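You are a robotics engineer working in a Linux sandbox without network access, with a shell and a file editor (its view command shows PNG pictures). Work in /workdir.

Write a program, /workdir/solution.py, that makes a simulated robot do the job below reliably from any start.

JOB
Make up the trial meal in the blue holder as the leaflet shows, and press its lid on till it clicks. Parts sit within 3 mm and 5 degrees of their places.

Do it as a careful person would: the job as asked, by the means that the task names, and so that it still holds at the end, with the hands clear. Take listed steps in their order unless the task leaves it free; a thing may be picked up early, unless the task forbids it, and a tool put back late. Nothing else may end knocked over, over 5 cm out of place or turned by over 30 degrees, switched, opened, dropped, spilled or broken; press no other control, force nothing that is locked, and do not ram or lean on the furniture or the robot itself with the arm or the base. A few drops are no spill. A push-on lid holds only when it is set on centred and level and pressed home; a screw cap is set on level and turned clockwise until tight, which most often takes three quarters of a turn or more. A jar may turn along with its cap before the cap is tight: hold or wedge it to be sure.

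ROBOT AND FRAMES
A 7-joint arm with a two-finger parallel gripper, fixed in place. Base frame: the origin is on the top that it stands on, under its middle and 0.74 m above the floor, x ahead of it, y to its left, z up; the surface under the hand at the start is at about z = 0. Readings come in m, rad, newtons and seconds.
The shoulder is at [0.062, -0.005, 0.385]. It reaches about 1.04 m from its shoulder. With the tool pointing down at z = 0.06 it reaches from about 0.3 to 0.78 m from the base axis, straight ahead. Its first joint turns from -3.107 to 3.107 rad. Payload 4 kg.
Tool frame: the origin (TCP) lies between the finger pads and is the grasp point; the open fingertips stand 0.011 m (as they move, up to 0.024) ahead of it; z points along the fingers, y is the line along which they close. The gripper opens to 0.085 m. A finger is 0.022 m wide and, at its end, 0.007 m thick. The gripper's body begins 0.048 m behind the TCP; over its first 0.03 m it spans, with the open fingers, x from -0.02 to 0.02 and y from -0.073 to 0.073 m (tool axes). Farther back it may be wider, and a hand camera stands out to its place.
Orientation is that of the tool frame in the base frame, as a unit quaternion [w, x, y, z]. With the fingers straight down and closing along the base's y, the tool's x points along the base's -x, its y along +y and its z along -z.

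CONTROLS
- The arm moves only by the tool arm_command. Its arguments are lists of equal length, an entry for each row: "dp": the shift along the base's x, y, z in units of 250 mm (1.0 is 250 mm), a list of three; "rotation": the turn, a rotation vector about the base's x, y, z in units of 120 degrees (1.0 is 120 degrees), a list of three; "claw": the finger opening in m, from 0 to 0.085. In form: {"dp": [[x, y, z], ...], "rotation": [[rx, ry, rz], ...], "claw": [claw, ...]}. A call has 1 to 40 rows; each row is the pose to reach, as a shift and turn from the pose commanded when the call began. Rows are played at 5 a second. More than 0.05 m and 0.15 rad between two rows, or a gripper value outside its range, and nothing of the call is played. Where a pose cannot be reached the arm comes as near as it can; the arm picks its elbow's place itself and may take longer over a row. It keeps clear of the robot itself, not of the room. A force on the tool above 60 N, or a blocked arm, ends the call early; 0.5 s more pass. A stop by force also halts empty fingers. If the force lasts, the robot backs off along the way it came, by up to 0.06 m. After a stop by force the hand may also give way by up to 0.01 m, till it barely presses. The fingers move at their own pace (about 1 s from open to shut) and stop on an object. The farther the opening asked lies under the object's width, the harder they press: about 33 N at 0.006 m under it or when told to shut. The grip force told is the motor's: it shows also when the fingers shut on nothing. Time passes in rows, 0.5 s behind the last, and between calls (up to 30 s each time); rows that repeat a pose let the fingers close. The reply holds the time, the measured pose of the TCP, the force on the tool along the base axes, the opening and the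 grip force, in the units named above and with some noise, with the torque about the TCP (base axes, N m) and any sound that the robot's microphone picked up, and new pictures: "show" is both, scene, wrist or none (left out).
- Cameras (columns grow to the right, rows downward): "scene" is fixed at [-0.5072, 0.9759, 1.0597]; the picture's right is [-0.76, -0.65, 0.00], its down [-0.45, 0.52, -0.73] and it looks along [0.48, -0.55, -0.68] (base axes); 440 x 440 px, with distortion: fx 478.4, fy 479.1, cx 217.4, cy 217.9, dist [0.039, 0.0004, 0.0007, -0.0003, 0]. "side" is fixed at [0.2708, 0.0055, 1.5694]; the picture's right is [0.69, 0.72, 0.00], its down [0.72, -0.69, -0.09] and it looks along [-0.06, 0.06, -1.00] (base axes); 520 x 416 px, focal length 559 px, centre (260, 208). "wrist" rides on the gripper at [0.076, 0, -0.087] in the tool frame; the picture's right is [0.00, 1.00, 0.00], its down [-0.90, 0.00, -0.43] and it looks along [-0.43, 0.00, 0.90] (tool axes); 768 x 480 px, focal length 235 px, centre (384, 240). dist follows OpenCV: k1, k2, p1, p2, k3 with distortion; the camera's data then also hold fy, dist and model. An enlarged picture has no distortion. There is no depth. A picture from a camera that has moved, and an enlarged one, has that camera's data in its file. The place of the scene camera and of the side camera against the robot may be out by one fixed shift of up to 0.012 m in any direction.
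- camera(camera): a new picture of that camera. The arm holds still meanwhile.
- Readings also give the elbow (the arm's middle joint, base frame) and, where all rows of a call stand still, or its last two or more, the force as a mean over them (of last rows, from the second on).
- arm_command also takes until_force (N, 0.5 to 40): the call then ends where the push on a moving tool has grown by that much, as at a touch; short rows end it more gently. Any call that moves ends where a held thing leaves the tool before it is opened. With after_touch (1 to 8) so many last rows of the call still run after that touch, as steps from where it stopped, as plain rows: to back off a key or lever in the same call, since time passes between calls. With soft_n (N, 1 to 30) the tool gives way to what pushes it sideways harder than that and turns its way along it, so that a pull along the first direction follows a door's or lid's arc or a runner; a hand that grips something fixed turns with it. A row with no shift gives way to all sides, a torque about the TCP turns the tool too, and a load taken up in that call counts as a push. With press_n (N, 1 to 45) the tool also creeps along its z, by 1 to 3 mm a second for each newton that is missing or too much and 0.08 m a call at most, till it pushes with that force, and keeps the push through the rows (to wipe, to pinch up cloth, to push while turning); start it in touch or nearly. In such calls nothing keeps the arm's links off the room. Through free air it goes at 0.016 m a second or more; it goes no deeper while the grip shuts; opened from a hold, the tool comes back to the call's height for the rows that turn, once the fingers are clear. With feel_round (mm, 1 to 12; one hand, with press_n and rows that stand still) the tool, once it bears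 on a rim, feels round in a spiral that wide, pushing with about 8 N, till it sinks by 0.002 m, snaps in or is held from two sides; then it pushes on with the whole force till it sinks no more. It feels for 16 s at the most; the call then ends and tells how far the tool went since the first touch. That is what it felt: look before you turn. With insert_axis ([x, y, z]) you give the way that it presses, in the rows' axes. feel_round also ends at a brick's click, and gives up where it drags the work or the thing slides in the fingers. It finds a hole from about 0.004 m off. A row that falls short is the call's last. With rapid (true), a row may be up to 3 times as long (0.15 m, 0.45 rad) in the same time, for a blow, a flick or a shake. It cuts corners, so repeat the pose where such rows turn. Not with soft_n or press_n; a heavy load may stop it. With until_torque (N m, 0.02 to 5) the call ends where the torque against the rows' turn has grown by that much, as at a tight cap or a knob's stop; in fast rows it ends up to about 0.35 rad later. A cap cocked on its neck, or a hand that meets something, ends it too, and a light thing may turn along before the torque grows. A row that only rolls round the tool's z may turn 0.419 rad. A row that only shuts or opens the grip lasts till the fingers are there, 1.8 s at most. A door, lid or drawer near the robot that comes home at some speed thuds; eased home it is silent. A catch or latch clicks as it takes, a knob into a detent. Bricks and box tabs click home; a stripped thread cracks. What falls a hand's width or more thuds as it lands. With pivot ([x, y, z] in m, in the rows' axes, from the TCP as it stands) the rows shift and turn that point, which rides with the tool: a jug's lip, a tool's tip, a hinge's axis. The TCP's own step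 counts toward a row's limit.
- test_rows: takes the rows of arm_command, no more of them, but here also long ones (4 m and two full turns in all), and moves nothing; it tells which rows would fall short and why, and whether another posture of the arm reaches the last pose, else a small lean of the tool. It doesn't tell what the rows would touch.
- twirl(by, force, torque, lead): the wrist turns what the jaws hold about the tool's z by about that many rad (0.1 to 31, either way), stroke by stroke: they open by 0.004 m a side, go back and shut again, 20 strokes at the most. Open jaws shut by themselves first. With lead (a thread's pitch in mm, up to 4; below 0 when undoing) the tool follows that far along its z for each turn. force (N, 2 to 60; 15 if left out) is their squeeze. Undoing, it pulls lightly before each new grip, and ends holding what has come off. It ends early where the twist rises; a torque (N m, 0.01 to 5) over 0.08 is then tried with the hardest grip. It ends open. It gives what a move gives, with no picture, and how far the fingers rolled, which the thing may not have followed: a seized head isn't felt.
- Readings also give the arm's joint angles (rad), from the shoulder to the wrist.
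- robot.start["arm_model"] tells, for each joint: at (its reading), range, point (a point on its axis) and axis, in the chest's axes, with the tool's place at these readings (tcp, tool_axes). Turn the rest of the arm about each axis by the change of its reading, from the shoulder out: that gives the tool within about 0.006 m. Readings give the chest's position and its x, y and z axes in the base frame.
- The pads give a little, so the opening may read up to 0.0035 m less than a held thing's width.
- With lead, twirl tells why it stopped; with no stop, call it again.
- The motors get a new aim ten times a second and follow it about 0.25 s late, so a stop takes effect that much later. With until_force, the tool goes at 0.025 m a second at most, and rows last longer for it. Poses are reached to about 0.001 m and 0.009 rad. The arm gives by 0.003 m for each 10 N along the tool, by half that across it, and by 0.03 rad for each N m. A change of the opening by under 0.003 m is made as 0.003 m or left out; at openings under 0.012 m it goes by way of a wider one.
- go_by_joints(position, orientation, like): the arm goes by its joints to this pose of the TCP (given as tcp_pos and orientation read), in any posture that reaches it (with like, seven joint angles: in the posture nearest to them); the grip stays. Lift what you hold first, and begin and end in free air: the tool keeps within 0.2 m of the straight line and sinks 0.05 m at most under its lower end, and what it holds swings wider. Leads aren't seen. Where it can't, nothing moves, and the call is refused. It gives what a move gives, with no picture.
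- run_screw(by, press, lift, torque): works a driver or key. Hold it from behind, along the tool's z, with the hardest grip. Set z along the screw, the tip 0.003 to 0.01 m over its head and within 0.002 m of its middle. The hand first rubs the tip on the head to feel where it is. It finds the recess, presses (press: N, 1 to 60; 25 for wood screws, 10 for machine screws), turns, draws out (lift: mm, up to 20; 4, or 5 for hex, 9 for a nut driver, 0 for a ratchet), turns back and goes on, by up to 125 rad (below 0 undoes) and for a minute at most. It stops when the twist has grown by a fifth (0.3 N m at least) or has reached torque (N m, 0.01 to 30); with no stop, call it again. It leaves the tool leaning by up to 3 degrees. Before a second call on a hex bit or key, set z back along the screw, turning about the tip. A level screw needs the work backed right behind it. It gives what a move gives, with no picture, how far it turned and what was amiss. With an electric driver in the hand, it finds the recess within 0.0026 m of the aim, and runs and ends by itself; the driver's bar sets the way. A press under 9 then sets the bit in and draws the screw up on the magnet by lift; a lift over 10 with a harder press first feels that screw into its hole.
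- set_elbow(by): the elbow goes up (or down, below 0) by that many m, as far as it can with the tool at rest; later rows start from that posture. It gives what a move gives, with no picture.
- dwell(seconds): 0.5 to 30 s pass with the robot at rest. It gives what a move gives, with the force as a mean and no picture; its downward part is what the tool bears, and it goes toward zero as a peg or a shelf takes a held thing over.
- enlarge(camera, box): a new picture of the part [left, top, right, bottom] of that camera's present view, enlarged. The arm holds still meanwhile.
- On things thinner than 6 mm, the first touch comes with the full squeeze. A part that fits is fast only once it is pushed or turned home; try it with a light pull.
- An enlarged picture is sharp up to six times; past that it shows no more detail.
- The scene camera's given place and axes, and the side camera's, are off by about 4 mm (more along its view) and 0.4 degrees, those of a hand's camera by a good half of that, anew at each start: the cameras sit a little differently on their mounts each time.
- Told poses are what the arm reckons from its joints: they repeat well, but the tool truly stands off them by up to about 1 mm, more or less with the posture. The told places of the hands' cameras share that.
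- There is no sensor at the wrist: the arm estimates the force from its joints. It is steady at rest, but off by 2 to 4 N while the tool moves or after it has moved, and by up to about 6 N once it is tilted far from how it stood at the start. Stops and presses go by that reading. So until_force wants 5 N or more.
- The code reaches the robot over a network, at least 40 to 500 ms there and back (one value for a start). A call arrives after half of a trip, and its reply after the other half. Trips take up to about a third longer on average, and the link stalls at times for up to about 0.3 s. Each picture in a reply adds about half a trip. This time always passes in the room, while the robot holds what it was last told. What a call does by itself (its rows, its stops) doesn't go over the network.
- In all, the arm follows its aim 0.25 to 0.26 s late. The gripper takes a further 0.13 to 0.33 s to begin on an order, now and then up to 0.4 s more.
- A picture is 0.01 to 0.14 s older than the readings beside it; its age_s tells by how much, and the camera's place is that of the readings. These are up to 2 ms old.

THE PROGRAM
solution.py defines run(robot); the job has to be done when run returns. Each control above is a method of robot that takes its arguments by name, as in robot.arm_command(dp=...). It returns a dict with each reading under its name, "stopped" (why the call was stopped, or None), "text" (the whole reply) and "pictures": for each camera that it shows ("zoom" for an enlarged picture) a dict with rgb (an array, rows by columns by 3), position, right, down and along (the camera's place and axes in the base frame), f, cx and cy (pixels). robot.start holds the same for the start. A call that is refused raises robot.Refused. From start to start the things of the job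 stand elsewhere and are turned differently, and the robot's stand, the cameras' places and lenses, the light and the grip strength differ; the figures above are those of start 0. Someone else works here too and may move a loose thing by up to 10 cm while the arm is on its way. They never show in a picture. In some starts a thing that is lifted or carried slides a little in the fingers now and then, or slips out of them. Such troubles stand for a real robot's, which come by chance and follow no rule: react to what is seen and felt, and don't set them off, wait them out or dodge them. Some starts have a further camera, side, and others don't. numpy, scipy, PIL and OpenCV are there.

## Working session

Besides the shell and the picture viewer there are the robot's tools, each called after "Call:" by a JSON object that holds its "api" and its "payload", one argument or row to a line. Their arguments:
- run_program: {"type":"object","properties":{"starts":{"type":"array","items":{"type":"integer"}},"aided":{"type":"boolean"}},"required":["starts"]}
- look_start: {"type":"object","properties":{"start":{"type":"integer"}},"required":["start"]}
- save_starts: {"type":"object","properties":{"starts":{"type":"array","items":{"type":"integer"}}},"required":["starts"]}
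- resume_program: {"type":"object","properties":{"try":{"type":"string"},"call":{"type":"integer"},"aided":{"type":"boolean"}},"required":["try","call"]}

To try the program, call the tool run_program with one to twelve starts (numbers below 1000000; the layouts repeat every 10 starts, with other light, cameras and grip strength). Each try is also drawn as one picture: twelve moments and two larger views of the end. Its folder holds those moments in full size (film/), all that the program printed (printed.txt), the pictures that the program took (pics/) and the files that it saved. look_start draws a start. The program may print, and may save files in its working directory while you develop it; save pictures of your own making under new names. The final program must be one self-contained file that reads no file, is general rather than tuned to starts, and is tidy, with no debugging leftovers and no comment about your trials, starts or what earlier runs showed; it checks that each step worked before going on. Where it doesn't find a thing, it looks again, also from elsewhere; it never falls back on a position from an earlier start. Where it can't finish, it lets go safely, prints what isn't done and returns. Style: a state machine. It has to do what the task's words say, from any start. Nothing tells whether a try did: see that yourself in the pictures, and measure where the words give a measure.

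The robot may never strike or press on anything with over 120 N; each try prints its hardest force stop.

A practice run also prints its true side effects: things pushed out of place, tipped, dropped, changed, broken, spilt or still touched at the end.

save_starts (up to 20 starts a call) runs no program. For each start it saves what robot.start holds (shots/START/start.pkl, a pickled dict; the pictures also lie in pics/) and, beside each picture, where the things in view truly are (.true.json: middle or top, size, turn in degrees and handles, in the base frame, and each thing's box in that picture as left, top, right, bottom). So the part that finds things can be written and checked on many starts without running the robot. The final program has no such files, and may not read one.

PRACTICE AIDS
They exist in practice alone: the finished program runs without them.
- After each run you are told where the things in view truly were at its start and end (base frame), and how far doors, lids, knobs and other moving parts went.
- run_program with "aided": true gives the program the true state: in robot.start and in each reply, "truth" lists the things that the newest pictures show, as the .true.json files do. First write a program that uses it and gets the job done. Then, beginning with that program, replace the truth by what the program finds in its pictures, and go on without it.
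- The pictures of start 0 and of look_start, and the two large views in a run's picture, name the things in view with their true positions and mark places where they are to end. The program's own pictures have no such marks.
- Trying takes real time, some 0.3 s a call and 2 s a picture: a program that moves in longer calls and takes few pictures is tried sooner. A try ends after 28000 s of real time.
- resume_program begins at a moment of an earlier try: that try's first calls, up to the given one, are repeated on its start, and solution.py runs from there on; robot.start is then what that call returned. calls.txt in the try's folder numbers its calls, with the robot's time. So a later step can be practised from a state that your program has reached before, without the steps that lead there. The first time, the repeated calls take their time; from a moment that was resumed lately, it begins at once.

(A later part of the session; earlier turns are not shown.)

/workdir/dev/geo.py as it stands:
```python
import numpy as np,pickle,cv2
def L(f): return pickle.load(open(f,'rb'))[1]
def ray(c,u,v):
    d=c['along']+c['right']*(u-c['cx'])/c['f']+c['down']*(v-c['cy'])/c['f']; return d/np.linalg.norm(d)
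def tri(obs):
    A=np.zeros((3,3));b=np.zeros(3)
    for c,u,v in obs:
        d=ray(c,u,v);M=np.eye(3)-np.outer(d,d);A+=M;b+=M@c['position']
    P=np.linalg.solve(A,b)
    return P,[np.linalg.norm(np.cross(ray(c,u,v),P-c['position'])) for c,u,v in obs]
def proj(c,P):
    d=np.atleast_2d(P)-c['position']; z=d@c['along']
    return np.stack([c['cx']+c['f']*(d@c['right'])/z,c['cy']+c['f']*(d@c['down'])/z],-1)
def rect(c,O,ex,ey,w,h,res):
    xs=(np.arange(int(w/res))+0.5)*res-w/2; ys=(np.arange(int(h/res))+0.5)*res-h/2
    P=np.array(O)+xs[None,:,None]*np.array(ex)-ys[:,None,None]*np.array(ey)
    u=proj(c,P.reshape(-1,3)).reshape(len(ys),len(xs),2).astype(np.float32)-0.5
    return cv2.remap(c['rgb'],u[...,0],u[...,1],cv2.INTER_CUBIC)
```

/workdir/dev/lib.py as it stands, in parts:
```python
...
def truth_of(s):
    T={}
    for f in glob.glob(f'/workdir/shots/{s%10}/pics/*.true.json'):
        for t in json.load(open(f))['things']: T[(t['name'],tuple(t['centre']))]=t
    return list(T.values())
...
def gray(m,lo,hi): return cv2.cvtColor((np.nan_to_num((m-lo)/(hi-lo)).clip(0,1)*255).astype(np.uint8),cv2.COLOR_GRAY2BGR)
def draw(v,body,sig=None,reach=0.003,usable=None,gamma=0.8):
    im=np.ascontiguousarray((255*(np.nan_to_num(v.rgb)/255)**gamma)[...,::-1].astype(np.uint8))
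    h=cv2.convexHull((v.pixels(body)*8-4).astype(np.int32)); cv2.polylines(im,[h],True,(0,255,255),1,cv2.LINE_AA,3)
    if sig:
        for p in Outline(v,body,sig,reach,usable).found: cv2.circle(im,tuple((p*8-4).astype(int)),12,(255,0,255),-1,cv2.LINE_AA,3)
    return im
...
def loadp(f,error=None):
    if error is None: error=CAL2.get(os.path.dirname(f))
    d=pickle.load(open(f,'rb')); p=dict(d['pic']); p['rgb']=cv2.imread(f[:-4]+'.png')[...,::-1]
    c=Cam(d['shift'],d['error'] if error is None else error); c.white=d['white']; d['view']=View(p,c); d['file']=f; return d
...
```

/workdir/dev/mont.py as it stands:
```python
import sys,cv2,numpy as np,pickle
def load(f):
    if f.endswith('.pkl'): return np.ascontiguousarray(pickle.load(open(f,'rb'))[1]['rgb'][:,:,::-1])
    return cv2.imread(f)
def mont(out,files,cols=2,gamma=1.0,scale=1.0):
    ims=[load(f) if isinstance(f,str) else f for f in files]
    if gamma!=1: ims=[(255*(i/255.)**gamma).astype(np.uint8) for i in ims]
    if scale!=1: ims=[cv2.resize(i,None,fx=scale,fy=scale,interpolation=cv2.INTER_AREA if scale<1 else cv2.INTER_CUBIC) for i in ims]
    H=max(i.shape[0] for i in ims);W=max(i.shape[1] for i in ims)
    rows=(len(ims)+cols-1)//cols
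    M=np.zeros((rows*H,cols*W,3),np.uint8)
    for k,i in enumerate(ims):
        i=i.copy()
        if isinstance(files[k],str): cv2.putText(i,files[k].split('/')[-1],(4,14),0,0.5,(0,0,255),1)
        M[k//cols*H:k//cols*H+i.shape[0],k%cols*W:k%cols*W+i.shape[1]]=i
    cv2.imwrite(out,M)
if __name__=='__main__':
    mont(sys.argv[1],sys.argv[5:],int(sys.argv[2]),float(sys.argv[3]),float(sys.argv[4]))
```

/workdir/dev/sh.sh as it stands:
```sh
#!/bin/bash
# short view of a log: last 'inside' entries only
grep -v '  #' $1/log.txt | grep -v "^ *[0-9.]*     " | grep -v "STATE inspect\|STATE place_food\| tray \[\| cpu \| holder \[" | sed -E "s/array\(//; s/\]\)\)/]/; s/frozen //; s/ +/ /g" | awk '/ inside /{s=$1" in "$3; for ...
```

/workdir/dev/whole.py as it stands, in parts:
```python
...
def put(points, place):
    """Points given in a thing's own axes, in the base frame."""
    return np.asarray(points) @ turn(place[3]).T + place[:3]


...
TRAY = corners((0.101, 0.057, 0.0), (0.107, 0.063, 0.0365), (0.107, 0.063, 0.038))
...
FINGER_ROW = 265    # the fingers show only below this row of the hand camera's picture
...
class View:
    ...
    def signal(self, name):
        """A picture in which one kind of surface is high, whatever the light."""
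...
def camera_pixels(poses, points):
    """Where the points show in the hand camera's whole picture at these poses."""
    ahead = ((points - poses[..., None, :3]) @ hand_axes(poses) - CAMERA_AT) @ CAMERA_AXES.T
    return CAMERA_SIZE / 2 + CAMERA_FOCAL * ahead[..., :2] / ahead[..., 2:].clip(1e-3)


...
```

```bash
cd /workdir; for s in 52 58; do echo == $s; dev/sh.sh runs/031_start$s; done
```

```text
== 52
 0.0 STATE begin 
 77.8 STATE fetch_tray 
 101.4 STATE seat_tray 
 110.9 lower_flat -0.5
115.9 in 0
 115.9 STATE fetch_food ('meatball', [0.295 , 0.7533, 0. ]
 126.0 red_food meatball truth meatball scores 0.99 0.97 redness 0.342
 134.4 piece [0.2924 0.7615 0. ] [0. 0.] err [0.4 1.5] z 0.058 tilt 0 yaw 180.0 grip 0.0283 11.0 lean -12 foot [-0.0032 0. 0.0389]
 136.1 TROUBLE place_food stopped in row 6: the held thing left the tool; the commanded pose is now the measured one
 136.1 STATE recover ('meatball', [0.2924, 0.7615, 0. ]
 138.7 STATE survey ('meatball', [0.2924, 0.7615, 0. ]
196.6 in 0
 196.6 STATE fetch_food ('meatball', [0.0751, 0.6782, 0. ]
 204.0 red_food meatball truth meatball scores 0.81 0.8 redness 0.329
 214.6 piece [0.0688 0.6861 0. ] [0. 0.] err [0.8 0.1] z 0.058 tilt 0 yaw -170.0 grip 0.0289 10.9 lean 0 foot [-0.0001 0. 0.0395]
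 223.8 carry_food off [0.0, 0.0] drop 2.5 hd -180 lean 0
 223.8 slide -0.9
233.3 in 1 m0[-0.8,-0.3]
 233.3 STATE fetch_food ('meatball', [0.3876, 0.5634, 0. ]
 244.5 red_food meatball truth meatball scores 0.88 0.76 redness 0.351
 254.8 piece [0.3849 0.5643 0.01 ] [0. 0.] err [0.9 0.3] z 0.058 tilt 1 yaw -144.0 grip 0.0293 12.3 lean 0 foot [-0. 0. 0.0397]
 262.7 carry_food off [0.0, 0.0] drop 2.5 hd 135 lean 0
 262.7 slide -0.8
273.3 in 2 m1[-1.2,-0.4]
 273.3 STATE fetch_food ('meatball', [0.1027, 0.3607, 0. ]
 280.8 red_food meatball truth meatball scores 0.99 0.76 redness 0.325
 289.7 piece [0.098 0.3624 0. ] [0. 0.] err [-0. 1.4] z 0.058 tilt 0 yaw -134.0 grip 0.0289 11.0 lean 0 foot [0.0002 0. 0.0396]
 292.2 carry_food off [0.0, 0.0] drop 2.5 hd 150 lean 0
 292.2 slide -1.8
301.0 in 3 m2[-0.5,-0.3]
 301.0 STATE fetch_food ('meatball', [0.0202, 0.3632, 0. ]
 308.2 red_food meatball truth meatball scores 0.76 0.75 redness 0.325
 317.2 piece [0.0152 0.3656 0. ] [0. 0.] err [-0.8 0.6] z 0.057 tilt 1 yaw 79.0 grip 0.0304 13.2 lean 0 foot [-0.0004 0. 0.034 ]
 321.1 carry_food off [23.0, 0.0] drop 0.5 hd 90 lean 0
 321.1 slide -1.0
329.5 in 4 m3[22.8,-0.1]
 329.5 STATE nudge ('meatball', [0.2787, 0.2608, 0.012 ]
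350.1 in 4 m3[-0.7,0.2]
 350.1 STATE fetch_food ('meatball', [0.3001, 0.6658, 0. ]
 357.7 red_food meatball truth meatball scores 1.0 0.88 redness 0.333
 369.4 piece [0.2992 0.6676 0.01 ] [0. 0.] err [0.2 0.6] z 0.059 tilt 1 yaw -176.0 grip 0.0296 14.9 lean 0 foot [0.0007 0. 0.0386]
 373.6 carry_food off [0.0, 0.0] drop 3.5 hd 90 lean 0
 373.6 slide -0.9
381.9 in 5 m4[1.3,0.4]
 381.9 STATE fetch_food ('meatball', [0.2326, 0.6483, 0. ]
 389.6 red_food meatball truth meatball scores 0.97 0.99 redness 0.332
 401.6 piece [0.2317 0.65 0.01 ] [0. 0.] err [-0.3 1. ] z 0.058 tilt 0 yaw 173.0 grip 0.0289 12.9 lean 0 foot [0.0003 0. 0.0397]
 405.5 carry_food off [0.0, 0.0] drop 11.5 hd 90 lean 0
 405.5 slide -1.0
413.3 in 6 m5[0.1,0.9]
 413.3 STATE fetch_food ('gravy pellet', [ 0.2405, -0.1467, 0. ]
 425.1 red_food gravy pellet truth gravy pellet scores 0.68 0.95 redness 0.408
 433.8 TROUBLE fetch_food the fingers did not shut on a gravy pellet
 433.8 piece [ 0.2423 -0.145 0.0103] [0. 0.] err [18.3 67. ] z 0.01 tilt 0 yaw -174.0 grip 0.0249 0.0 lean 8 foot None
 433.8 STATE recover ('gravy pellet', [ 0.2423, -0.145 , 0.0103]
 435.5 STATE survey ('gravy pellet', [ 0.2423, -0.145 , 0.0103]
493.5 in 6
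 493.5 STATE fetch_food ('gravy pellet', [ 0.2255, -0.2142, 0. ]
 505.0 red_food gravy pellet truth gravy pellet scores 0.77 0.95 redness 0.424
 513.0 piece [ 0.2245 -0.212 0.01 ] [0. 0.] err [ 0.5 -0. ] z 0.058 tilt 0 yaw -174.0 grip 0.0272 8.4 lean 4 foot [0.0006 0. 0.0318]
 517.6 carry_food off [23.0, 0.0] drop 0.5 hd 90 lean 4
 517.6 slide 0.3
526.0 in 7 g0[20.9,-0.9]
 526.0 STATE nudge ('gravy pellet', [0.2038, 0.2626, 0.012 ]
548.5 in 7 g0[0.2,1.9]
 548.5 STATE nudge ('gravy pellet', [0.2065, 0.2832, 0.012 ]
574.1 in 7 g0[-0.0,0.0]
 574.1 STATE fetch_food ('gravy pellet', [ 0.3905, -0.1516, 0. ]
 588.3 red_food gravy pellet truth gravy pellet scores 0.67 0.98 redness 0.443
 598.0 piece [ 0.3914 -0.1494 0.01 ] [0. 0.] err [ 0.4 -0.4] z 0.059 tilt 0 yaw 132.0 grip 0.0268 6.8 lean 0 foot [0.0002 0. 0.0353]
 602.1 carry_food off [0.0, 0.0] drop 6.5 hd 90 lean 0
 602.1 slide -0.2
612.6 in 8 g1[-1.0,-0.3]
 612.6 STATE fetch_food ('gravy pellet', [ 0.4905, -0.1691, 0. ]
 621.2 red_food gravy pellet truth gravy pellet scores 0.7 0.94 redness 0.442
 630.8 piece [ 0.4905 -0.1701 0. ] [0. 0.] err [ 0.5 -0.1] z 0.058 tilt 0 yaw 18.0 grip 0.0268 7.1 lean 0 foot [0.0004 0. 0.0349]
 635.5 carry_food off [0.0, 0.0] drop 9.5 hd 90 lean 0
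 635.5 slide -0.0
644.1 in 9 g2[-0.7,-0.3]
 644.1 STATE fetch_food ('rice portion', [ 0.1805, -0.1617, 0. ]
 665.9 TROUBLE fetch_food stopped in row 6: the held thing left the tool; the commanded pose is now the measured one
 665.9 piece [ 0.182 -0.1617 0.01 ] [0. 0.] err [-0. -0.7] z 0.01 tilt 0 yaw -27.0 grip 0.042 0.0 lean 16 foot [0.0045 0. 0.0374]
 665.9 STATE recover ('rice portion', [ 0.182 , -0.1617, 0.01 ]
 668.5 STATE survey ('rice portion', [ 0.182 , -0.1617, 0.01 ]
726.9 in 9
 726.9 STATE fetch_food ('rice portion', [ 0.1805, -0.1617, 0. ]
 749.9 piece [ 0.1819 -0.1609 0.01 ] [0. 0.] err [-0.1 0.1] z 0.058 tilt 0 yaw -27.0 grip 0.0445 5.5 lean 16 foot [0.0052 0. 0.0382]
 752.6 TROUBLE place_food stopped in row 11: the held thing left the tool; the commanded pose is now the measured one
 752.6 STATE recover ('rice portion', [ 0.1819, -0.1609, 0.01 ]
 755.2 STATE survey ('rice portion', [ 0.1819, -0.1609, 0.01 ]
810.4 in 9
 810.4 STATE fetch_food ('rice portion', [ 0.2779, -0.0017, 0. ]
 829.0 piece [ 0.2767 -0.0032 0.01 ] [0. 0.] err [ 0.7 -0.2] z 0.058 tilt 0 yaw 14.0 grip 0.0452 6.9 lean -18 foot [-0.0058 0. 0.0376]
 843.2 carry_food off [0.0, 0.0] drop 4.5 hd -105 lean -18
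 843.2 slide 1.0
851.0 in 10 r0[0.1,-0.2]
 851.0 STATE fetch_food ('rice portion', [ 0.3881, -0.2566, 0. ]
 880.1 piece [ 0.39 -0.2515 0.01 ] [0. 0.] err [-1. 0.5] z 0.058 tilt 0 yaw -135.0 grip 0.0448 7.5 lean 4 foot [0.0017 0. 0.0377]
 888.7 carry_food off [0.0, 0.0] drop 4.5 hd 75 lean 4
 888.7 slide -0.2
898.8 in 11 r1[-0.4,0.4]
 898.8 STATE fetch_food ('pea portion', [ 0.068 , -0.1843, 0. ]
 927.8 piece [ 0.0659 -0.1804 0. ] [0. 0.] err [-0.1 0.6] z 0.058 tilt 0 yaw 144.0 grip 0.0308 6.4 lean 20 foot [0.0043 0. 0.0354]
 939.6 carry_food off [-0.0, 17.0] drop 0.5 hd 165 lean 20
 939.6 slide 1.6
949.8 in 12 m3[-1.7,-1.0] p0[-0.6,17.7]
 949.8 STATE nudge ('pea portion', [0.2221, 0.1219, 0.012 ]
979.1 in 12 m3[-0.7,-0.2] p0[2.5,-1.1]?0.52
 979.1 STATE fetch_food ('pea portion', [ 0.2531, -0.2892, 0. ]
 998.8 piece [ 0.2512 -0.2886 0. ] [0. 0.] err [0.2 0.4] z 0.058 tilt 0 yaw 35.0 grip 0.0308 7.7 lean 16 foot [0.0037 0. 0.0343]
1008.6 carry_food off [-0.0, -20.0] drop 0.5 hd -180 lean 16
1008.6 slide 4.2
1008.6 STATE put_aside ('pea portion', [ 0.2512, -0.2886, 0. ]
1016.5 carry_food off [-79.5, 93.3] drop 0.5 hd 120 lean 16
1025.6 in 12 p0[2.4,-1.0]?0.59
1025.6 STATE fetch_food ('pea portion', [0.3703, 0.2009, 0. ]
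1042.5 piece [0.3707 0.2023 0. ] [0. 0.] err [0.7 0.3] z 0.058 tilt 0 yaw 133.0 grip 0.0304 6.2 lean 16 foot [0.0031 0. 0.0341]
1045.6 carry_food off [0.0, -20.0] drop 0.5 hd -180 lean 16
1045.6 slide 0.2
1055.4 in 13 p0[1.3,-0.7]?0.54 p1[0.4,-20.4]
1055.4 STATE nudge ('meatball', [0.2436, 0.2186, 0.012 ]
1083.3 in 13 m1[-0.6,-0.0] g2[-0.7,-0.6]?0.60 p0[2.3,-1.1]?0.57
1083.3 STATE nudge ('pea portion', [0.2565, 0.1209, 0.012 ]
1107.0 in 13 p0[1.6,-0.5]?0.54 p1[0.2,-0.2]
1107.0 STATE fetch_food ('pea portion', [ 0.2056, -0.3467, 0. ]
1130.2 piece [ 0.2069 -0.3464 0. ] [0. 0.] err [-0.1 0.6] z 0.058 tilt 0 yaw 172.0 grip 0.0304 6.6 lean 16 foot [0.0039 0. 0.0367]
1135.4 carry_food off [0.0, 0.0] drop 12.5 hd 165 lean 16
1135.4 slide 1.2
1144.8 in 14 p0[1.7,-1.0]?0.50 p2[-0.9,0.3]
1144.8 STATE fetch_lid 
1151.4 fit lid [-0.1 -0.6] 0.97 err [0.6 1.3] z 0.0 tilt 0 yaw -3.0
1157.0 fit lid [-0.3 0. ] 0.99 err [0.3 1.3] z 0.0 tilt 0 yaw -3.0
1164.0 STATE press_lid 
1171.5 lower_flat 1.3
1175.8 STATE check_lid 
1179.6 fit lid [-0.9 -0.3] 0.95 err [-1. 0.5] z 0.039 tilt 0 yaw 90.0
1179.6 STATE finish 
== 58
 0.0 STATE begin 
 88.5 STATE fetch_tray 
 110.8 STATE seat_tray 
 118.6 lower_flat -0.1
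123.8 in 0
 123.8 STATE fetch_food ('meatball', [0.5048, 0.6549, 0. ]
 138.8 red_food meatball truth meatball scores 0.94 0.72 redness 0.319
 150.9 piece [0.5058 0.6624 0. ] [0. 0.] err [-0.2 -0.6] z 0.058 tilt 1 yaw -155.0 grip 0.0284 15.5 lean 16 foot [0.0043 0. 0.0385]
 155.7 carry_food off [0.0, 0.0] drop 5.5 hd -180 lean 16
 155.7 slide 0.3
165.8 in 1 m0[-0.6,-1.3]
 165.8 STATE fetch_food ('meatball', [0.5023, 0.4599, 0. ]
 175.1 red_food meatball truth meatball scores 0.83 0.69 redness 0.307
 185.1 piece [0.5031 0.4654 0. ] [0. 0.] err [ 0.1 -0.6] z 0.058 tilt 0 yaw -142.0 grip 0.0288 16.1 lean 8 foot [0.0027 0. 0.0389]
 193.9 carry_food off [0.0, 0.0] drop 2.5 hd 135 lean 8
 193.9 slide 0.5
205.7 in 2 m1[0.5,-1.1]
 205.7 STATE fetch_food ('meatball', [0.0797, 0.2875, 0. ]
 214.5 red_food meatball truth meatball scores 0.93 0.96 redness 0.321
 224.3 piece [0.0761 0.2887 0. ] [0. 0.] err [1.1 0.7] z 0.058 tilt 0 yaw -37.0 grip 0.0293 15.8 lean 0 foot [0.0007 0. 0.0391]
 229.4 carry_food off [0.0, 0.0] drop 2.5 hd 150 lean 0
 229.4 slide 0.8
240.8 in 3 m2[0.1,-1.5]
 240.8 STATE fetch_food ('meatball', [0.4098, 0.4849, 0. ]
 249.2 red_food meatball truth meatball scores 0.88 0.74 redness 0.357
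 258.8 piece [0.4104 0.4866 0.01 ] [0. 0.] err [ 0.4 -0.4] z 0.059 tilt 0 yaw -13.0 grip 0.0293 15.4 lean 0 foot [0.0001 0. 0.033 ]
 264.5 carry_food off [23.0, 0.0] drop 0.5 hd 90 lean 0
 264.5 slide 0.7
273.7 in 4 m3[22.2,-0.5]
 273.7 STATE nudge ('meatball', [0.2421, 0.2324, 0.012 ]
299.8 in 4
 299.8 STATE nudge ('meatball', [0.2767, 0.21 , 0.012 ]
332.8 in 4 m3[1.2,0.8]
 332.8 STATE fetch_food ('meatball', [0.2523, 0.5074, 0. ]
 340.1 red_food meatball truth meatball scores 0.95 0.84 redness 0.334
 352.7 TROUBLE fetch_food the fingers did not shut on a meatball
 352.7 piece [0.2507 0.5098 0.01 ] [0. 0.] err [ 57.7 -18.2] z 0.0 tilt 0 yaw -118.0 grip 0.0252 0.1 lean 0 foot None
 352.7 STATE recover ('meatball', [0.2507, 0.5098, 0.01 ]
 354.6 STATE survey ('meatball', [0.2507, 0.5098, 0.01 ]
413.4 in 4
 413.4 STATE fetch_food ('meatball', [0.3198, 0.5199, 0. ]
 421.8 red_food meatball truth meatball scores 0.95 0.86 redness 0.33
 430.9 piece [0.3206 0.5214 0.01 ] [0. 0.] err [-0.4 -0.6] z 0.058 tilt 2 yaw 72.0 grip 0.0293 16.0 lean 0 foot [0.0003 0. 0.0394]
 437.0 carry_food off [0.0, 0.0] drop 2.5 hd 90 lean 0
 437.0 slide 0.2
445.9 in 5 m4[-0.6,-0.4]
 445.9 STATE fetch_food ('meatball', [0.1948, 0.525 , 0. ]
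 457.3 red_food meatball truth meatball scores 1.0 0.78 redness 0.316
 470.1 piece [0.1932 0.5289 0. ] [0. 0.] err [1.2 0.9] z 0.058 tilt 0 yaw -118.0 grip 0.0293 16.1 lean 0 foot [0.0002 0. 0.0388]
 478.7 carry_food off [0.0, 0.0] drop 13.5 hd 90 lean 0
 478.7 slide -0.3
487.5 in 6 m5[0.5,0.2]
 487.5 STATE fetch_food ('gravy pellet', [ 0.2471, -0.2725, 0. ]
 495.9 red_food gravy pellet truth gravy pellet scores 0.79 0.98 redness 0.428
 505.4 piece [ 0.2484 -0.2705 0.01 ] [0. 0.] err [ 0.4 -1.5] z 0.058 tilt 0 yaw -14.0 grip 0.0267 8.7 lean 8 foot [0.0008 0. 0.0324]
 512.6 carry_food off [26.0, -0.0] drop 0.5 hd 90 lean 8
 512.6 slide 0.0
521.9 in 7 g0[25.8,-1.1]
 521.9 STATE nudge ('gravy pellet', [0.2025, 0.2064, 0.012 ]
546.8 in 7 g0[1.4,1.1]
 546.8 STATE nudge ('meatball', [0.242 , 0.1988, 0.012 ]
571.0 in 7
 571.0 STATE nudge ('gravy pellet', [0.2054, 0.2305, 0.012 ]
596.9 in 7 m5[-0.1,0.4] g0[1.0,0.8]
 596.9 STATE nudge ('meatball', [0.2767, 0.1677, 0.012 ]
625.5 in 7 m4[1.1,-0.7]
 625.5 STATE nudge ('meatball', [0.2418, 0.2328, 0.012 ]
648.6 in 7
 648.6 STATE fetch_food ('gravy pellet', [ 0.2471, -0.335 , 0. ]
 664.9 red_food gravy pellet truth gravy pellet scores 0.79 0.97 redness 0.435
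 680.4 piece [ 0.2477 -0.3354 0. ] [0. 0.] err [-0.3 -0.4] z 0.058 tilt 0 yaw -173.0 grip 0.0267 7.4 lean 16 foot [0.0035 0. 0.0353]
 688.1 carry_food off [0.0, 0.0] drop 9.5 hd 105 lean 16
 688.1 slide 0.1
698.1 in 8 g1[-0.3,-0.7]
 698.1 STATE fetch_food ('gravy pellet', [ 0.3421, -0.3476, 0. ]
 707.3 red_food gravy pellet truth gravy pellet scores 0.68 1.0 redness 0.388
 719.1 piece [ 0.3423 -0.3492 0.0001] [0. 0.] err [ 0.3 -0.2] z 0.058 tilt 0 yaw 150.0 grip 0.0267 7.6 lean 8 foot [0.0017 0. 0.0353]
 730.5 carry_food off [0.0, 0.0] drop 10.5 hd 105 lean 8
 730.5 slide 0.2
739.0 in 9 g2[-0.2,-0.7]
 739.0 STATE nudge ('gravy pellet', [0.2037, 0.231 , 0.012 ]
760.6 in 9
 760.6 STATE fetch_food ('rice portion', [ 0.1121, -0.345 , 0. ]
 790.1 piece [ 0.1137 -0.3452 0. ] [0. 0.] err [ 0.7 -0.2] z 0.057 tilt 0 yaw -52.0 grip 0.0452 6.8 lean 16 foot [0.0049 0. 0.0386]
 795.3 carry_food off [0.0, 0.0] drop 3.5 hd 105 lean 16
 795.3 slide -0.6
808.6 in 10 r0[-0.0,-0.3]
 808.6 STATE fetch_food ('rice portion', [ 0.4546, -0.3026, 0. ]
 832.1 piece [ 0.4573 -0.3022 0. ] [0. 0.] err [-0.7 0.8] z 0.058 tilt 0 yaw -170.0 grip 0.0448 6.6 lean 12 foot [0.0034 0. 0.0378]
 836.5 carry_food off [0.0, 0.0] drop 4.5 hd 75 lean 12
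 836.5 slide 0.1
845.4 in 11 g0[0.5,-0.3] r1[0.4,0.3]
 845.4 STATE fetch_food ('pea portion', [ 0.2746, -0.2126, 0. ]
 869.4 piece [ 0.2751 -0.2103 0.01 ] [0. 0.] err [ 0.1 -0.3] z 0.058 tilt 0 yaw 53.0 grip 0.0308 6.0 lean 25 foot [0.0065 0. 0.0365]
 879.3 carry_food off [0.0, 0.0] drop 23.0 hd 135 lean 25
 879.3 slide 0.8
890.4 in 12 p0[-1.3,-1.4]
 890.4 STATE fetch_food ('pea portion', [0.3822, 0.1249, 0. ]
 912.4 piece [0.3814 0.126 0. ] [0. 0.] err [ 0.4 -0. ] z 0.058 tilt 0 yaw -133.0 grip 0.0312 7.7 lean 25 foot [0.0044 0. 0.0334]
 920.8 carry_food off [0.0, -23.0] drop 0.5 hd -180 lean 25
 920.8 slide 0.6
931.5 in 13 p1[0.2,-24.5]
 931.5 STATE nudge ('pea portion', [0.2511, 0.0701, 0.012 ]
963.5 in 13 p1[-0.3,-0.7]
 963.5 STATE nudge ('meatball', [0.2416, 0.166 , 0.012 ]
995.3 in 13
 995.3 STATE fetch_food ('pea portion', [ 0.5072, -0.1626, 0. ]
1018.1 piece [ 0.5091 -0.1644 0. ] [0. 0.] err [0.1 0.6] z 0.059 tilt 0 yaw 55.0 grip 0.0312 6.5 lean 16 foot [0.0038 0. 0.0363]
1025.5 carry_food off [0.0, 0.0] drop 13.5 hd 165 lean 16
1025.5 slide 1.2
1035.8 in 14 p2[-1.1,-2.8]
1035.8 STATE nudge ('pea portion', [0.2367, 0.0714, 0.012 ]
1064.7 in 14 p2[-0.3,-0.4]
1064.7 STATE fetch_lid 
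1072.3 fit lid [ 2. -1.1] 0.87 err [0.5 0.6] z 0.0 tilt 0 yaw -4.0
1079.1 fit lid [ 0.5 -1.1] 0.92 err [ 1. -0.5] z 0.0 tilt 0 yaw -4.0
1087.0 STATE press_lid 
1094.9 lower_flat 1.4
1099.7 STATE check_lid 
1103.7 fit lid [ 0.8 -0.5] 0.97 err [ 0.9 -0.9] z 0.039 tilt 0 yaw 90.0
1103.7 STATE finish 
```

```bash
cd /workdir; sed -n 55,125p runs/031_start54/log.txt | cut -c1-190 | grep -v "^ *[0-9.]*     \|#[0-9]* arm\|#[0-9]* go_"; ls runs/031_start54/*fetch_tray*png; sed -n 58,68p runs/031_start54/log.txt | cut -c1-190;  sed -n 118,125p runs/031_start54/log.txt | cut -c1-190; cat dev/lib.py
```

```text
  84.8  cpu 8.7
  84.8 STATE fetch_tray 
  93.0   #40 PIC p0040_fetch_tray
  93.0    fit tray [-3.8  0.2] 0.9 err [ 0.5 -0.1] z 0.0 tilt 0 yaw -177.0
 105.9   #46 PIC p0046_fetch_tray
 105.9    fit tray [0.8 5.4] 0.36 err [1.3 5.2] z 0.0 tilt 0 yaw -177.0
 105.9 TROUBLE fetch_tray the tray is not where it was
 105.9 STATE recover 
 108.1 STATE survey 
 113.7   #49 PIC p0049_survey
 117.1   #51 PIC p0051_survey
 120.5   #53 PIC p0053_survey
 126.7   #56 PIC p0056_survey
 133.8   #59 PIC p0059_survey
 140.9   #62 PIC p0062_survey
 148.0   #65 PIC p0065_survey
 151.8   #67 PIC p0067_survey
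 155.6   #69 PIC p0069_survey
 162.3   #72 PIC p0072_survey
 165.5   #74 PIC p0074_survey
 165.5  holder [0.2404 0.1499 0.     4.7097] err [-0.005  -0.0005 -0.0003  0.0059 -0.0023  0.0006] leaflet [0.4798 0.1618 0.     4.7997] tray [0.331  0.3542 0.     0.0372] lid [ 0.2925 -0.07
 165.5  cpu 5.7
 165.5 STATE fetch_tray 
 174.7   #76 PIC p0076_fetch_tray
 174.7    fit tray [-3.5 -1.2] 0.91 err [ 0.4 -0.1] z 0.0 tilt 0 yaw -177.0
 186.6   #82 PIC p0082_fetch_tray
 186.6    fit tray [ 0.3 -0.1] 0.81 err [ 0.8 -0.1] z 0.0 tilt 0 yaw -177.0
runs/031_start54/p0040_fetch_tray.png
runs/031_start54/p0046_fetch_tray.png
runs/031_start54/p0076_fetch_tray.png
runs/031_start54/p0082_fetch_tray.png
  93.0   #40 PIC p0040_fetch_tray
  93.0    fit tray [-3.8  0.2] 0.9 err [ 0.5 -0.1] z 0.0 tilt 0 yaw -177.0
  96.0   #41 arm 3  [0.332, 0.2862, 0.1761] w 0.0281 0.0 F [-1.1, 0.6, -1.1] q [0.6, 0.53, -0.2, 2.06, 0.04, 0.49, 0.77]   
 101.5   #42 arm 23  [0.3265, 0.337, 0.1011] w 0.0283 0.0 F [-1.7, 0.9, 1.5] q [1.04, 0.76, 0.37, 2.0, -0.9, 0.53, -1.09]   
 103.3   #43 arm 5  [0.3249, 0.3444, 0.091] w 0.0283 0.0 F [-1.6, 0.8, 0.9] q [1.03, 0.77, 0.32, 2.08, -1.16, 0.4, -1.24]   
 104.3   #44 arm 1  [0.325, 0.3443, 0.0909] w 0.0283 0.1 F [-1.4, 0.6, 1.2] q [1.03, 0.77, 0.32, 2.08, -1.16, 0.4, -1.24]   
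 105.9   #45 arm 4  [0.3248, 0.345, 0.0899] w 0.0283 0.0 F [-1.6, 0.7, 2.2] q [1.03, 0.77, 0.31, 2.07, -1.16, 0.4, -1.24]   
 105.9   #46 PIC p0046_fetch_tray
 105.9    fit tray [0.8 5.4] 0.36 err [1.3 5.2] z 0.0 tilt 0 yaw -177.0
 105.9 TROUBLE fetch_tray the tray is not where it was
 105.9 STATE recover 
 176.7   #77 arm 3  [0.3301, 0.2876, 0.1753] w 0.0283 0.1 F [-0.8, 1.6, 1.9] q [0.52, 0.55, -0.32, 2.07, 0.19, 0.49, 0.61]   
 182.2   #78 arm 23  [0.3255, 0.3371, 0.1006] w 0.0281 0.1 F [-1.1, -1.1, 0.3] q [0.95, 0.75, 0.23, 2.0, -0.77, 0.46, -1.21]   
 184.0   #79 arm 5  [0.3246, 0.3437, 0.0899] w 0.0283 0.0 F [-1.1, 0.8, 1.7] q [0.94, 0.76, 0.19, 2.07, -1.0, 0.32, -1.37]   
 185.0   #80 arm 1  [0.3247, 0.3437, 0.09] w 0.0281 0.1 F [-0.9, 1.0, 1.7] q [0.94, 0.76, 0.19, 2.07, -1.0, 0.32, -1.37]   
 186.6   #81 arm 4  [0.3251, 0.3451, 0.09] w 0.0281 0.1 F [-0.7, -1.6, 1.5] q [0.93, 0.76, 0.18, 2.07, -1.01, 0.32, -1.37]   
 186.6   #82 PIC p0082_fetch_tray
 186.6    fit tray [ 0.3 -0.1] 0.81 err [ 0.8 -0.1] z 0.0 tilt 0 yaw -177.0
 190.3   #83 arm 12 {'until_force': 6.0} [0.3251, 0.3461, 0.0326] w 0.0281 0.1 F [-1.6, 0.5, 1.0] q [0.73, 0.91, -0.1, 2.05, -1.15, 0.08, -1.17]   
import sys,glob,pickle,json,time,re
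sys.path.insert(0,'/workdir/dev')
src=''.join(open(f).read() for f in sorted(glob.glob('/workdir/src/[0-9]*.py')))
open('/workdir/dev/whole.py','w').write(src)
from whole import *
from mont import mont
from geo import L
np.set_printoptions(precision=3,suppress=True,linewidth=200)
def truth_of(s):
    T={}
    for f in glob.glob(f'/workdir/shots/{s%10}/pics/*.true.json'):
        for t in json.load(open(f))['things']: T[(t['name'],tuple(t['centre']))]=t
    return list(T.values())
HOLD={0:(.24,.2,-90),2:(.24,.2,-90),3:(.24,.2,-90),4:(.24,.15,-90),8:(.24,.15,-90),1:(.3111,-.0283,-135),7:(.3111,-.0283,-135),5:(.3818,.0424,-135),6:(.3818,.0424,-135),9:(.3818,.0424,-135)}
def holder_of(s): h=HOLD[s%10]; return np.array([h[0],h[1],0,np.radians(h[2])])
class Cam:
    def __init__(s,shift=0,e=None): s.shift=shift; s.error=np.zeros(6) if e is None else e; s.white=np.ones(3,np.float32)
def gray(m,lo,hi): return cv2.cvtColor((np.nan_to_num((m-lo)/(hi-lo)).clip(0,1)*255).astype(np.uint8),cv2.COLOR_GRAY2BGR)
def draw(v,body,sig=None,reach=0.003,usable=None,gamma=0.8):
    im=np.ascontiguousarray((255*(np.nan_to_num(v.rgb)/255)**gamma)[...,::-1].astype(np.uint8))
    h=cv2.convexHull((v.pixels(body)*8-4).astype(np.int32)); cv2.polylines(im,[h],True,(0,255,255),1,cv2.LINE_AA,3)
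    if sig:
        for p in Outline(v,body,sig,reach,usable).found: cv2.circle(im,tuple((p*8-4).astype(int)),12,(255,0,255),-1,cv2.LINE_AA,3)
    return im
import os
CAL2=pickle.load(open('/workdir/dev/cal2.pkl','rb')) if os.path.exists('/workdir/dev/cal2.pkl') else {}
def loadp(f,error=None):
    if error is None: error=CAL2.get(os.path.dirname(f))
    d=pickle.load(open(f,'rb')); p=dict(d['pic']); p['rgb']=cv2.imread(f[:-4]+'.png')[...,::-1]
    c=Cam(d['shift'],d['error'] if error is None else error); c.white=d['white']; d['view']=View(p,c); d['file']=f; return d
def metas(pattern):
    for f in sorted(glob.glob(pattern)):
        d=pickle.load(open(f,'rb')); d['file']=f; yield d
def near(T,name,p):
    T=[t for t in T if name in t['name']]
    return min(T,key=lambda t:apart(t['centre'],p)) if T else None
FOODS={f.name:f for f in RECIPE}
```

```bash
cd /workdir/dev; cat > t1.py <<'E'
from lib import *
ims=[]
for f in ('p0046','p0082'):
    d=loadp(f'/workdir/runs/031_start54/{f}_fetch_tray.pkl'); v=d['view']
    us=lambda p: camera_pixels(d['pose'],p)[:,1]<FINGER_ROW
    print(v.rgb.shape, d['tray'])
    ims.append(draw(v,put(TRAY,d['tray']),'dark',0.008,us))
    ims.append(gray(v.signal('dark'),0,1))
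cv2.imwrite('/workdir/v/a.png',np.vstack([np.hstack([cv2.resize(i,(700,440)) for i in ims[:2]]),np.hstack([cv2.resize(i,(700,440)) for i in ims[2:]])]))
E
python3 t1.py
```

```text
(480, 768, 3) [ 0.327  0.353  0.    -3.09 ]
(480, 768, 3) [ 0.327  0.353  0.    -3.09 ]
```

View /workdir/v/a.png

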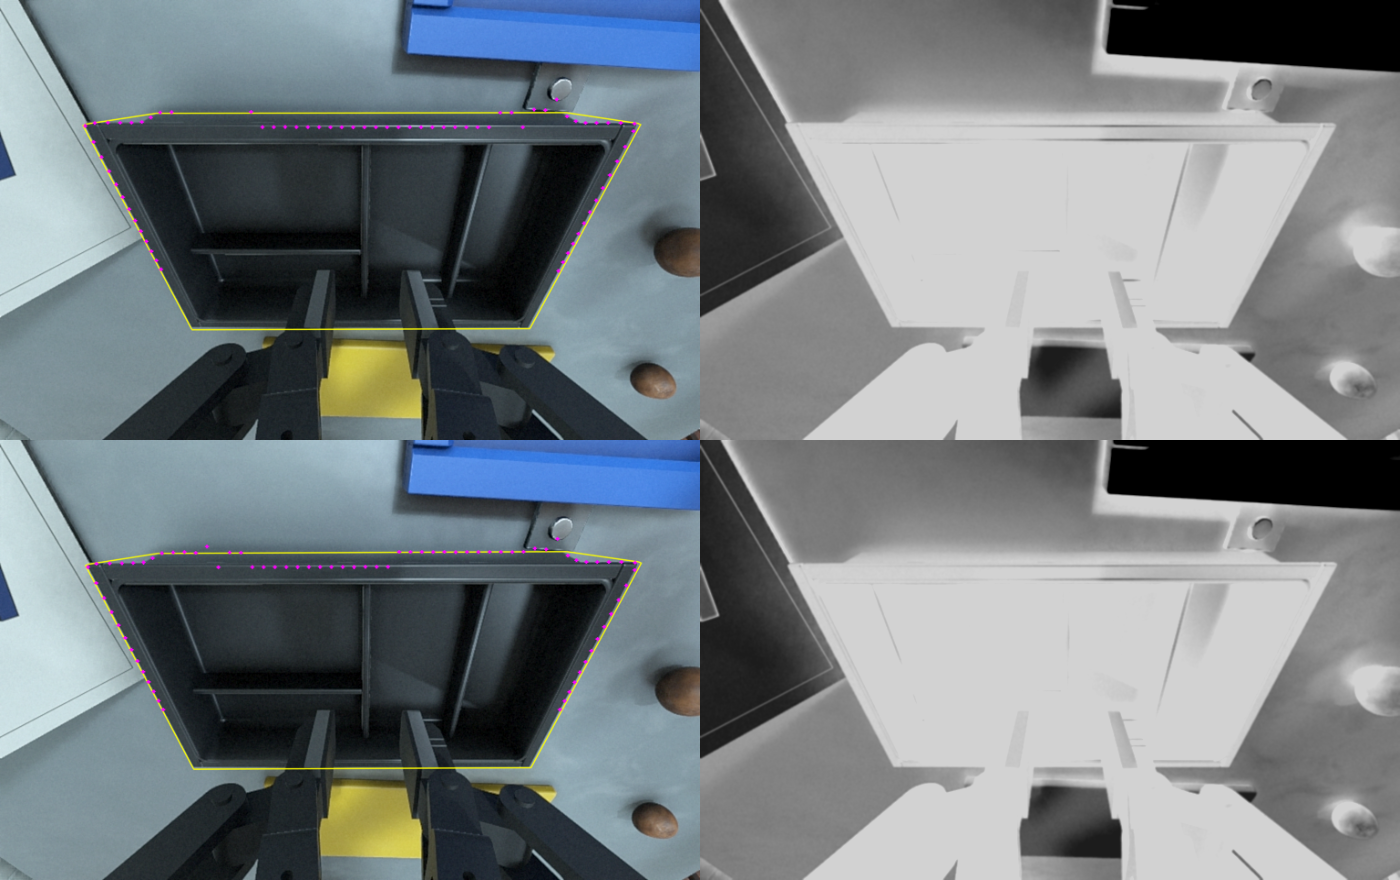

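```bash
cd /workdir; cp -r src src_v2; awk 'length>100{print FILENAME":"FNR": "length}' src/*.py | wc -l; awk 'length>100{print FILENAME":"FNR": "$0}' src/*.py; python3 -m pyflakes dev/whole.py 2>&1 | head; cat dev/ed.py; python3 - <<'E'
import sys; sys.path.insert(0,'dev')
from lib import *
for s in range(10): print(s, Counter(t['name'] for t in truth_of(s)))
E
```

```text
34
src/3_vision.py:125:     Each stage seeks the edges anew, in a signal and within a reach.  prior(parameters) may give further
src/4_find.py:77:         keys, looks = sift.detectAndCompute(np.nan_to_num(np.exp(layer) / 3.2).astype(np.uint8), None)
src/4_find.py:149:     stack = np.dstack([tensor[..., 0] - tensor[..., 2], 2 * tensor[..., 1], plain]).astype(np.float32)
src/4_find.py:153:         crosswise = turned[..., 0] * np.float32(np.cos(2 * yaw)) + turned[..., 1] * np.float32(np.sin(2 * yaw))
src/4_find.py:163:             best = (score.max(), np.r_[put(np.r_[centre, 0], plan.place)[:2], 0, plan.place[3] + yaw])
src/4_find.py:176:         (x, y), (a, b), degrees = cv2.minAreaRect(plan.points[labels == label][:, :2].astype(np.float32))
src/4_find.py:195:             if peak.food is MEATBALL and redness(plan.views, peak.foot + UP * plan.place[2]) > 0.345:
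src/4_find.py:226:         disc = cv2.getStructuringElement(cv2.MORPH_ELLIPSE, (round(2 * food.radius / plan.cell) | 1,) * 2)
src/4_find.py:227:         scores[food] = cv2.filter2D(mask * 1.0, -1, disc / disc.sum(), borderType=cv2.BORDER_CONSTANT)
src/4_find.py:258:     """An upright portion fitted to its silhouettes, on a level or, with none given, at any height."""
src/5_motion.py:78:     return np.stack([bearing, shoulder, zero, elbow, zero, wrist, wrap(poses[..., 3] - bearing)], -1)
src/5_motion.py:186:             self.clicked |= any(sound in str(self.reading.get("heard")) for sound in ("snap", "click"))
src/6_plan.py:103:         owners = {k: pieces[i] for i, k in zip(*linear_sum_assignment(np.reshape(costs, (-1, len(slots)))))}
src/6_plan.py:121:         spots = spots[(np.abs(apart(spots, SHOULDER) - 0.43) < 0.15) & (apart(spots, self.holder) > 0.13)]
src/6_plan.py:170:             pads = np.array([piece.foot - food.radius * ahead + shift * aside + UP * (food.height - bite)
src/6_plan.py:182:                     best, least = (first, last, last - np.r_[0.0015 * ahead, 0, 0], width), cost.min()
src/6_plan.py:223:         grasps = poses_with((0, 0, tip(2 * food.radius)), UP * (food.height - food.bites[-1]), [0], FEW_LEANS)
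src/6_plan.py:226:             return min(scene.release(piece, Load.taken(food.body, np.zeros(4), grasp), spot, drops)[1]
src/6_plan.py:243:             headings = np.arctan2(*piece.tilt[::-1]) + np.add.outer([-1.57, 1.57], [-0.2, 0, 0.2]).ravel()
src/6_plan.py:251:             own += self.release(piece, Load.taken(food.body, np.r_[piece.foot, 0], grasps[0]), spot)[1]
src/6_plan.py:256:                 cost = (min(own, 200) + 2 * (play < 0.01) + 200 * (0.005 - room).clip(0) + strain(grasps)
src/6_plan.py:257:                         + 0.3 * np.abs(polar(grasps)[:, 3] - polar(now)[3]) + np.where(room > 0, 0, np.inf))
src/7_job.py:66:         for pose in itertools.islice(self.scene.viewpoints(points, eye, self.arm.pose, self.balls()), 5):
src/7_job.py:87:                 if apart(piece.foot, centre) < half and not (self.seated and scene.in_holder(piece))]
src/7_job.py:88:         scene.loose = seen + [piece for piece in scene.loose if apart(piece.foot, centre) > half - 0.01
src/7_job.py:148:         scene.table, plan = (Plan(views, raised(scene.holder, height), WORK_AREA, 0.0025, scene.blinds())
src/7_job.py:203:                          + 100 * min(piece.score, DOUBTFUL) + abs(apart(piece.foot, SHOULDER) - 0.45))
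src/7_job.py:312:         levels = [HOLDER_FLOOR + TRAY_FLOOR * self.seated] if self.scene.in_holder(free) else [0, MAT_TOP]
src/7_job.py:328:             seen = [other for other in self.refresh([first], piece.foot, 0.06) if other.may_be(food)]
src/7_job.py:330:                 return self.seek(food.name) if piece.score > DOUBTFUL and self.seated else self.decide
src/7_job.py:351:         self.load = Load.taken(body_of(food, 0 * UP, piece.tilt), np.r_[piece.foot, 0], arm.measured)
src/7_job.py:366:         """Put the piece into the tray, unless it sits so badly in the fingers that it is taken anew."""
src/7_job.py:488:                     undone.append(f"a {food.name} lies {1000 * apart(piece.foot, slot):.1f} mm off its place")
src/7_job.py:490:         print("Not done: " + "; ".join(undone) if undone else "The meal is made up and its lid is on.")
python3.13: No module named pyflakes
def sub(f,a,b):
    f='/workdir/src/'+f; s=open(f).read(); assert s.count(a)==1,(f,s.count(a),a); open(f,'w').write(s.replace(a,b))
0 Counter({'frozen meatball': 6, 'gravy pellet': 3, 'pea portion': 3, 'rice portion': 2, 'four-part tray': 1, 'clear lid': 1})
1 Counter({'frozen meatball': 6, 'gravy pellet': 3, 'pea portion': 3, 'rice portion': 2, 'four-part tray': 1, 'clear lid': 1})
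2 Counter({'frozen meatball': 6, 'gravy pellet': 3, 'pea portion': 3, 'rice portion': 2, 'four-part tray': 1, 'clear lid': 1})
3 Counter({'frozen meatball': 6, 'gravy pellet': 3, 'pea portion': 3, 'rice portion': 2, 'four-part tray': 1, 'clear lid': 1})
4 Counter({'frozen meatball': 6, 'gravy pellet': 3, 'pea portion': 3, 'rice portion': 2, 'four-part tray': 1, 'clear lid': 1})
5 Counter({'frozen meatball': 6, 'gravy pellet': 3, 'pea portion': 3, 'rice portion': 2, 'four-part tray': 1, 'clear lid': 1})
6 Counter({'frozen meatball': 6, 'gravy pellet': 3, 'pea portion': 3, 'rice portion': 2, 'four-part tray': 1, 'clear lid': 1})
7 Counter({'frozen meatball': 6, 'gravy pellet': 3, 'pea portion': 3, 'rice portion': 2, 'four-part tray': 1, 'clear lid': 1})
8 Counter({'frozen meatball': 6, 'gravy pellet': 3, 'pea portion': 3, 'rice portion': 2, 'four-part tray': 1, 'clear lid': 1})
9 Counter({'frozen meatball': 6, 'gravy pellet': 3, 'pea portion': 3, 'rice portion': 2, 'four-part tray': 1, 'clear lid': 1})
```

```bash
cd /workdir; dev/sh.sh runs/031_start57 | grep -n -B4 -A8 "TROUBLE" | cut -c1-150; dev/sh.sh runs/031_start55 | grep -n -B6 -A8 "STATE survey" | cut -c1-150; grep -n "rice portion" runs/031_start55/log.txt | head -20 | cut -c1-150; cat runs/031_start57/printed.txt | head -30
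```

```text
66- 503.8 carry_food off [0.0, 0.0] drop 4.5 hd 90 lean 16
67- 503.8 slide 0.5
68-511.9 in 10 r0[0.0,0.5]
69- 511.9 STATE fetch_food ('rice portion', [ 0.2496, -0.4933, 0. ]
70: 520.2 TROUBLE fetch_food a rice portion is not where it was
71- 520.2 piece [ 0.2521 -0.4957 0.005 ] [0. 0.] err [ 7.1 57.3] z 0.0 tilt 0 yaw -90.0 grip 0.0636 0.0 lean 8 foot None
72- 520.2 STATE recover ('rice portion', [ 0.2521, -0.4957, 0.005 ]
73- 521.9 STATE survey ('rice portion', [ 0.2521, -0.4957, 0.005 ]
74-585.5 in 10
75- 585.5 STATE fetch_food ('rice portion', [ 0.2426, -0.5499, 0. ]
76- 604.9 piece [ 0.2437 -0.5531 0. ] [0. 0.] err [-0.3 -0.1] z 0.058 tilt 0 yaw -89.0 grip 0.0452 4.9 lean 8 foot [0.0018 0. 0.0384]
77- 609.4 carry_food off [0.0, 0.0] drop 2.5 hd 75 lean 8
78- 609.4 slide 0.2
64- 477.8 piece [ 0.1141 -0.4391 0. ] [0. 0.] err [ 0.1 -1.1] z 0.058 tilt 0 yaw 74.0 grip 0.0272 5.9 lean 0 foot [-0.0004 0. 0.0358]
65- 485.4 carry_food off [0.0, 0.0] drop 8.5 hd 90 lean 0
66- 485.4 slide -0.4
67-493.6 in 9 g2[-1.1,-0.3]
68- 493.6 STATE fetch_food ('rice portion', [ 0.1099, -0.2006, 0. ]
69- 501.2 piece [ 0.1099 -0.2006 0. ] [0. 0.] err [-54.1 84.4] z 0.01 tilt 0 yaw -37.0 grip 0.0331 0.0 lean -6 foot None
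70: 501.2 STATE survey ('rice portion', [ 0.1099, -0.2006, 0. ]
71-568.1 in 9
72- 568.1 STATE fetch_food ('rice portion', [ 0.1646, -0.2838, 0. ]
73- 590.4 piece [ 0.1643 -0.2852 0.01 ] [0. 0.] err [ 0.3 -0.2] z 0.058 tilt 0 yaw -37.0 grip 0.0449 6.6 lean 4 foot [0.0013 0. 0.0381]
74- 594.1 carry_food off [0.0, 0.0] drop 2.5 hd 75 lean 4
75- 594.1 slide -0.2
76-602.2 in 10 r0[-0.5,-0.5]
77- 602.2 STATE fetch_food ('rice portion', [ 0.2439, -0.4448, 0. ]
78- 620.3 piece [ 0.2439 -0.448 0. ] [0. 0.] err [-0.1 1. ] z 0.058 tilt 0 yaw 53.0 grip 0.0449 6.2 lean 0 foot [0.0009 0. 0.0384]
52:  73.4     rice portion [ 0.1099 -0.2006  0.    ] 0.089 err [-2.1  2.4] z 0.01 tilt 0 yaw -42.0
53:  73.4     rice portion [ 0.2439 -0.4448  0.    ] 0.068 err [-0.1  3.2] z 0.0 tilt 0 yaw 53.0
381: 493.6 STATE fetch_food ('rice portion', array([ 0.1099, -0.2006,  0.    ]))
386: 501.2 STATE survey ('rice portion', array([ 0.1099, -0.2006,  0.    ]))
419: 558.6     rice portion [ 0.1646 -0.2838  0.    ] 0.089 err [0.6 1.2] z 0.01 tilt 0 yaw -37.0
420: 558.6     rice portion [ 0.2439 -0.4448  0.    ] 0.067 err [-0.1  3.2] z 0.0 tilt 0 yaw 53.0
422: 558.6 STATE inspect ('rice portion', array([ 0.1099, -0.2006,  0.    ]))
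427: 568.1 STATE fetch_food ('rice portion', array([ 0.1646, -0.2838,  0.    ]))
440: 590.4 STATE place_food ('rice portion', array([ 0.1643, -0.2852,  0.01  ]))
448: 599.9 STATE inspect ('rice portion', array([ 0.1643, -0.2852,  0.01  ]))
453: 602.2 STATE fetch_food ('rice portion', array([ 0.2439, -0.4448,  0.    ]))
464: 620.3 STATE place_food ('rice portion', array([ 0.2439, -0.448 ,  0.    ]))
476: 635.2 STATE inspect ('rice portion', array([ 0.2439, -0.448 ,  0.    ]))
fetch_food: a rice portion is not where it was
The meal is made up and its lid is on.
```

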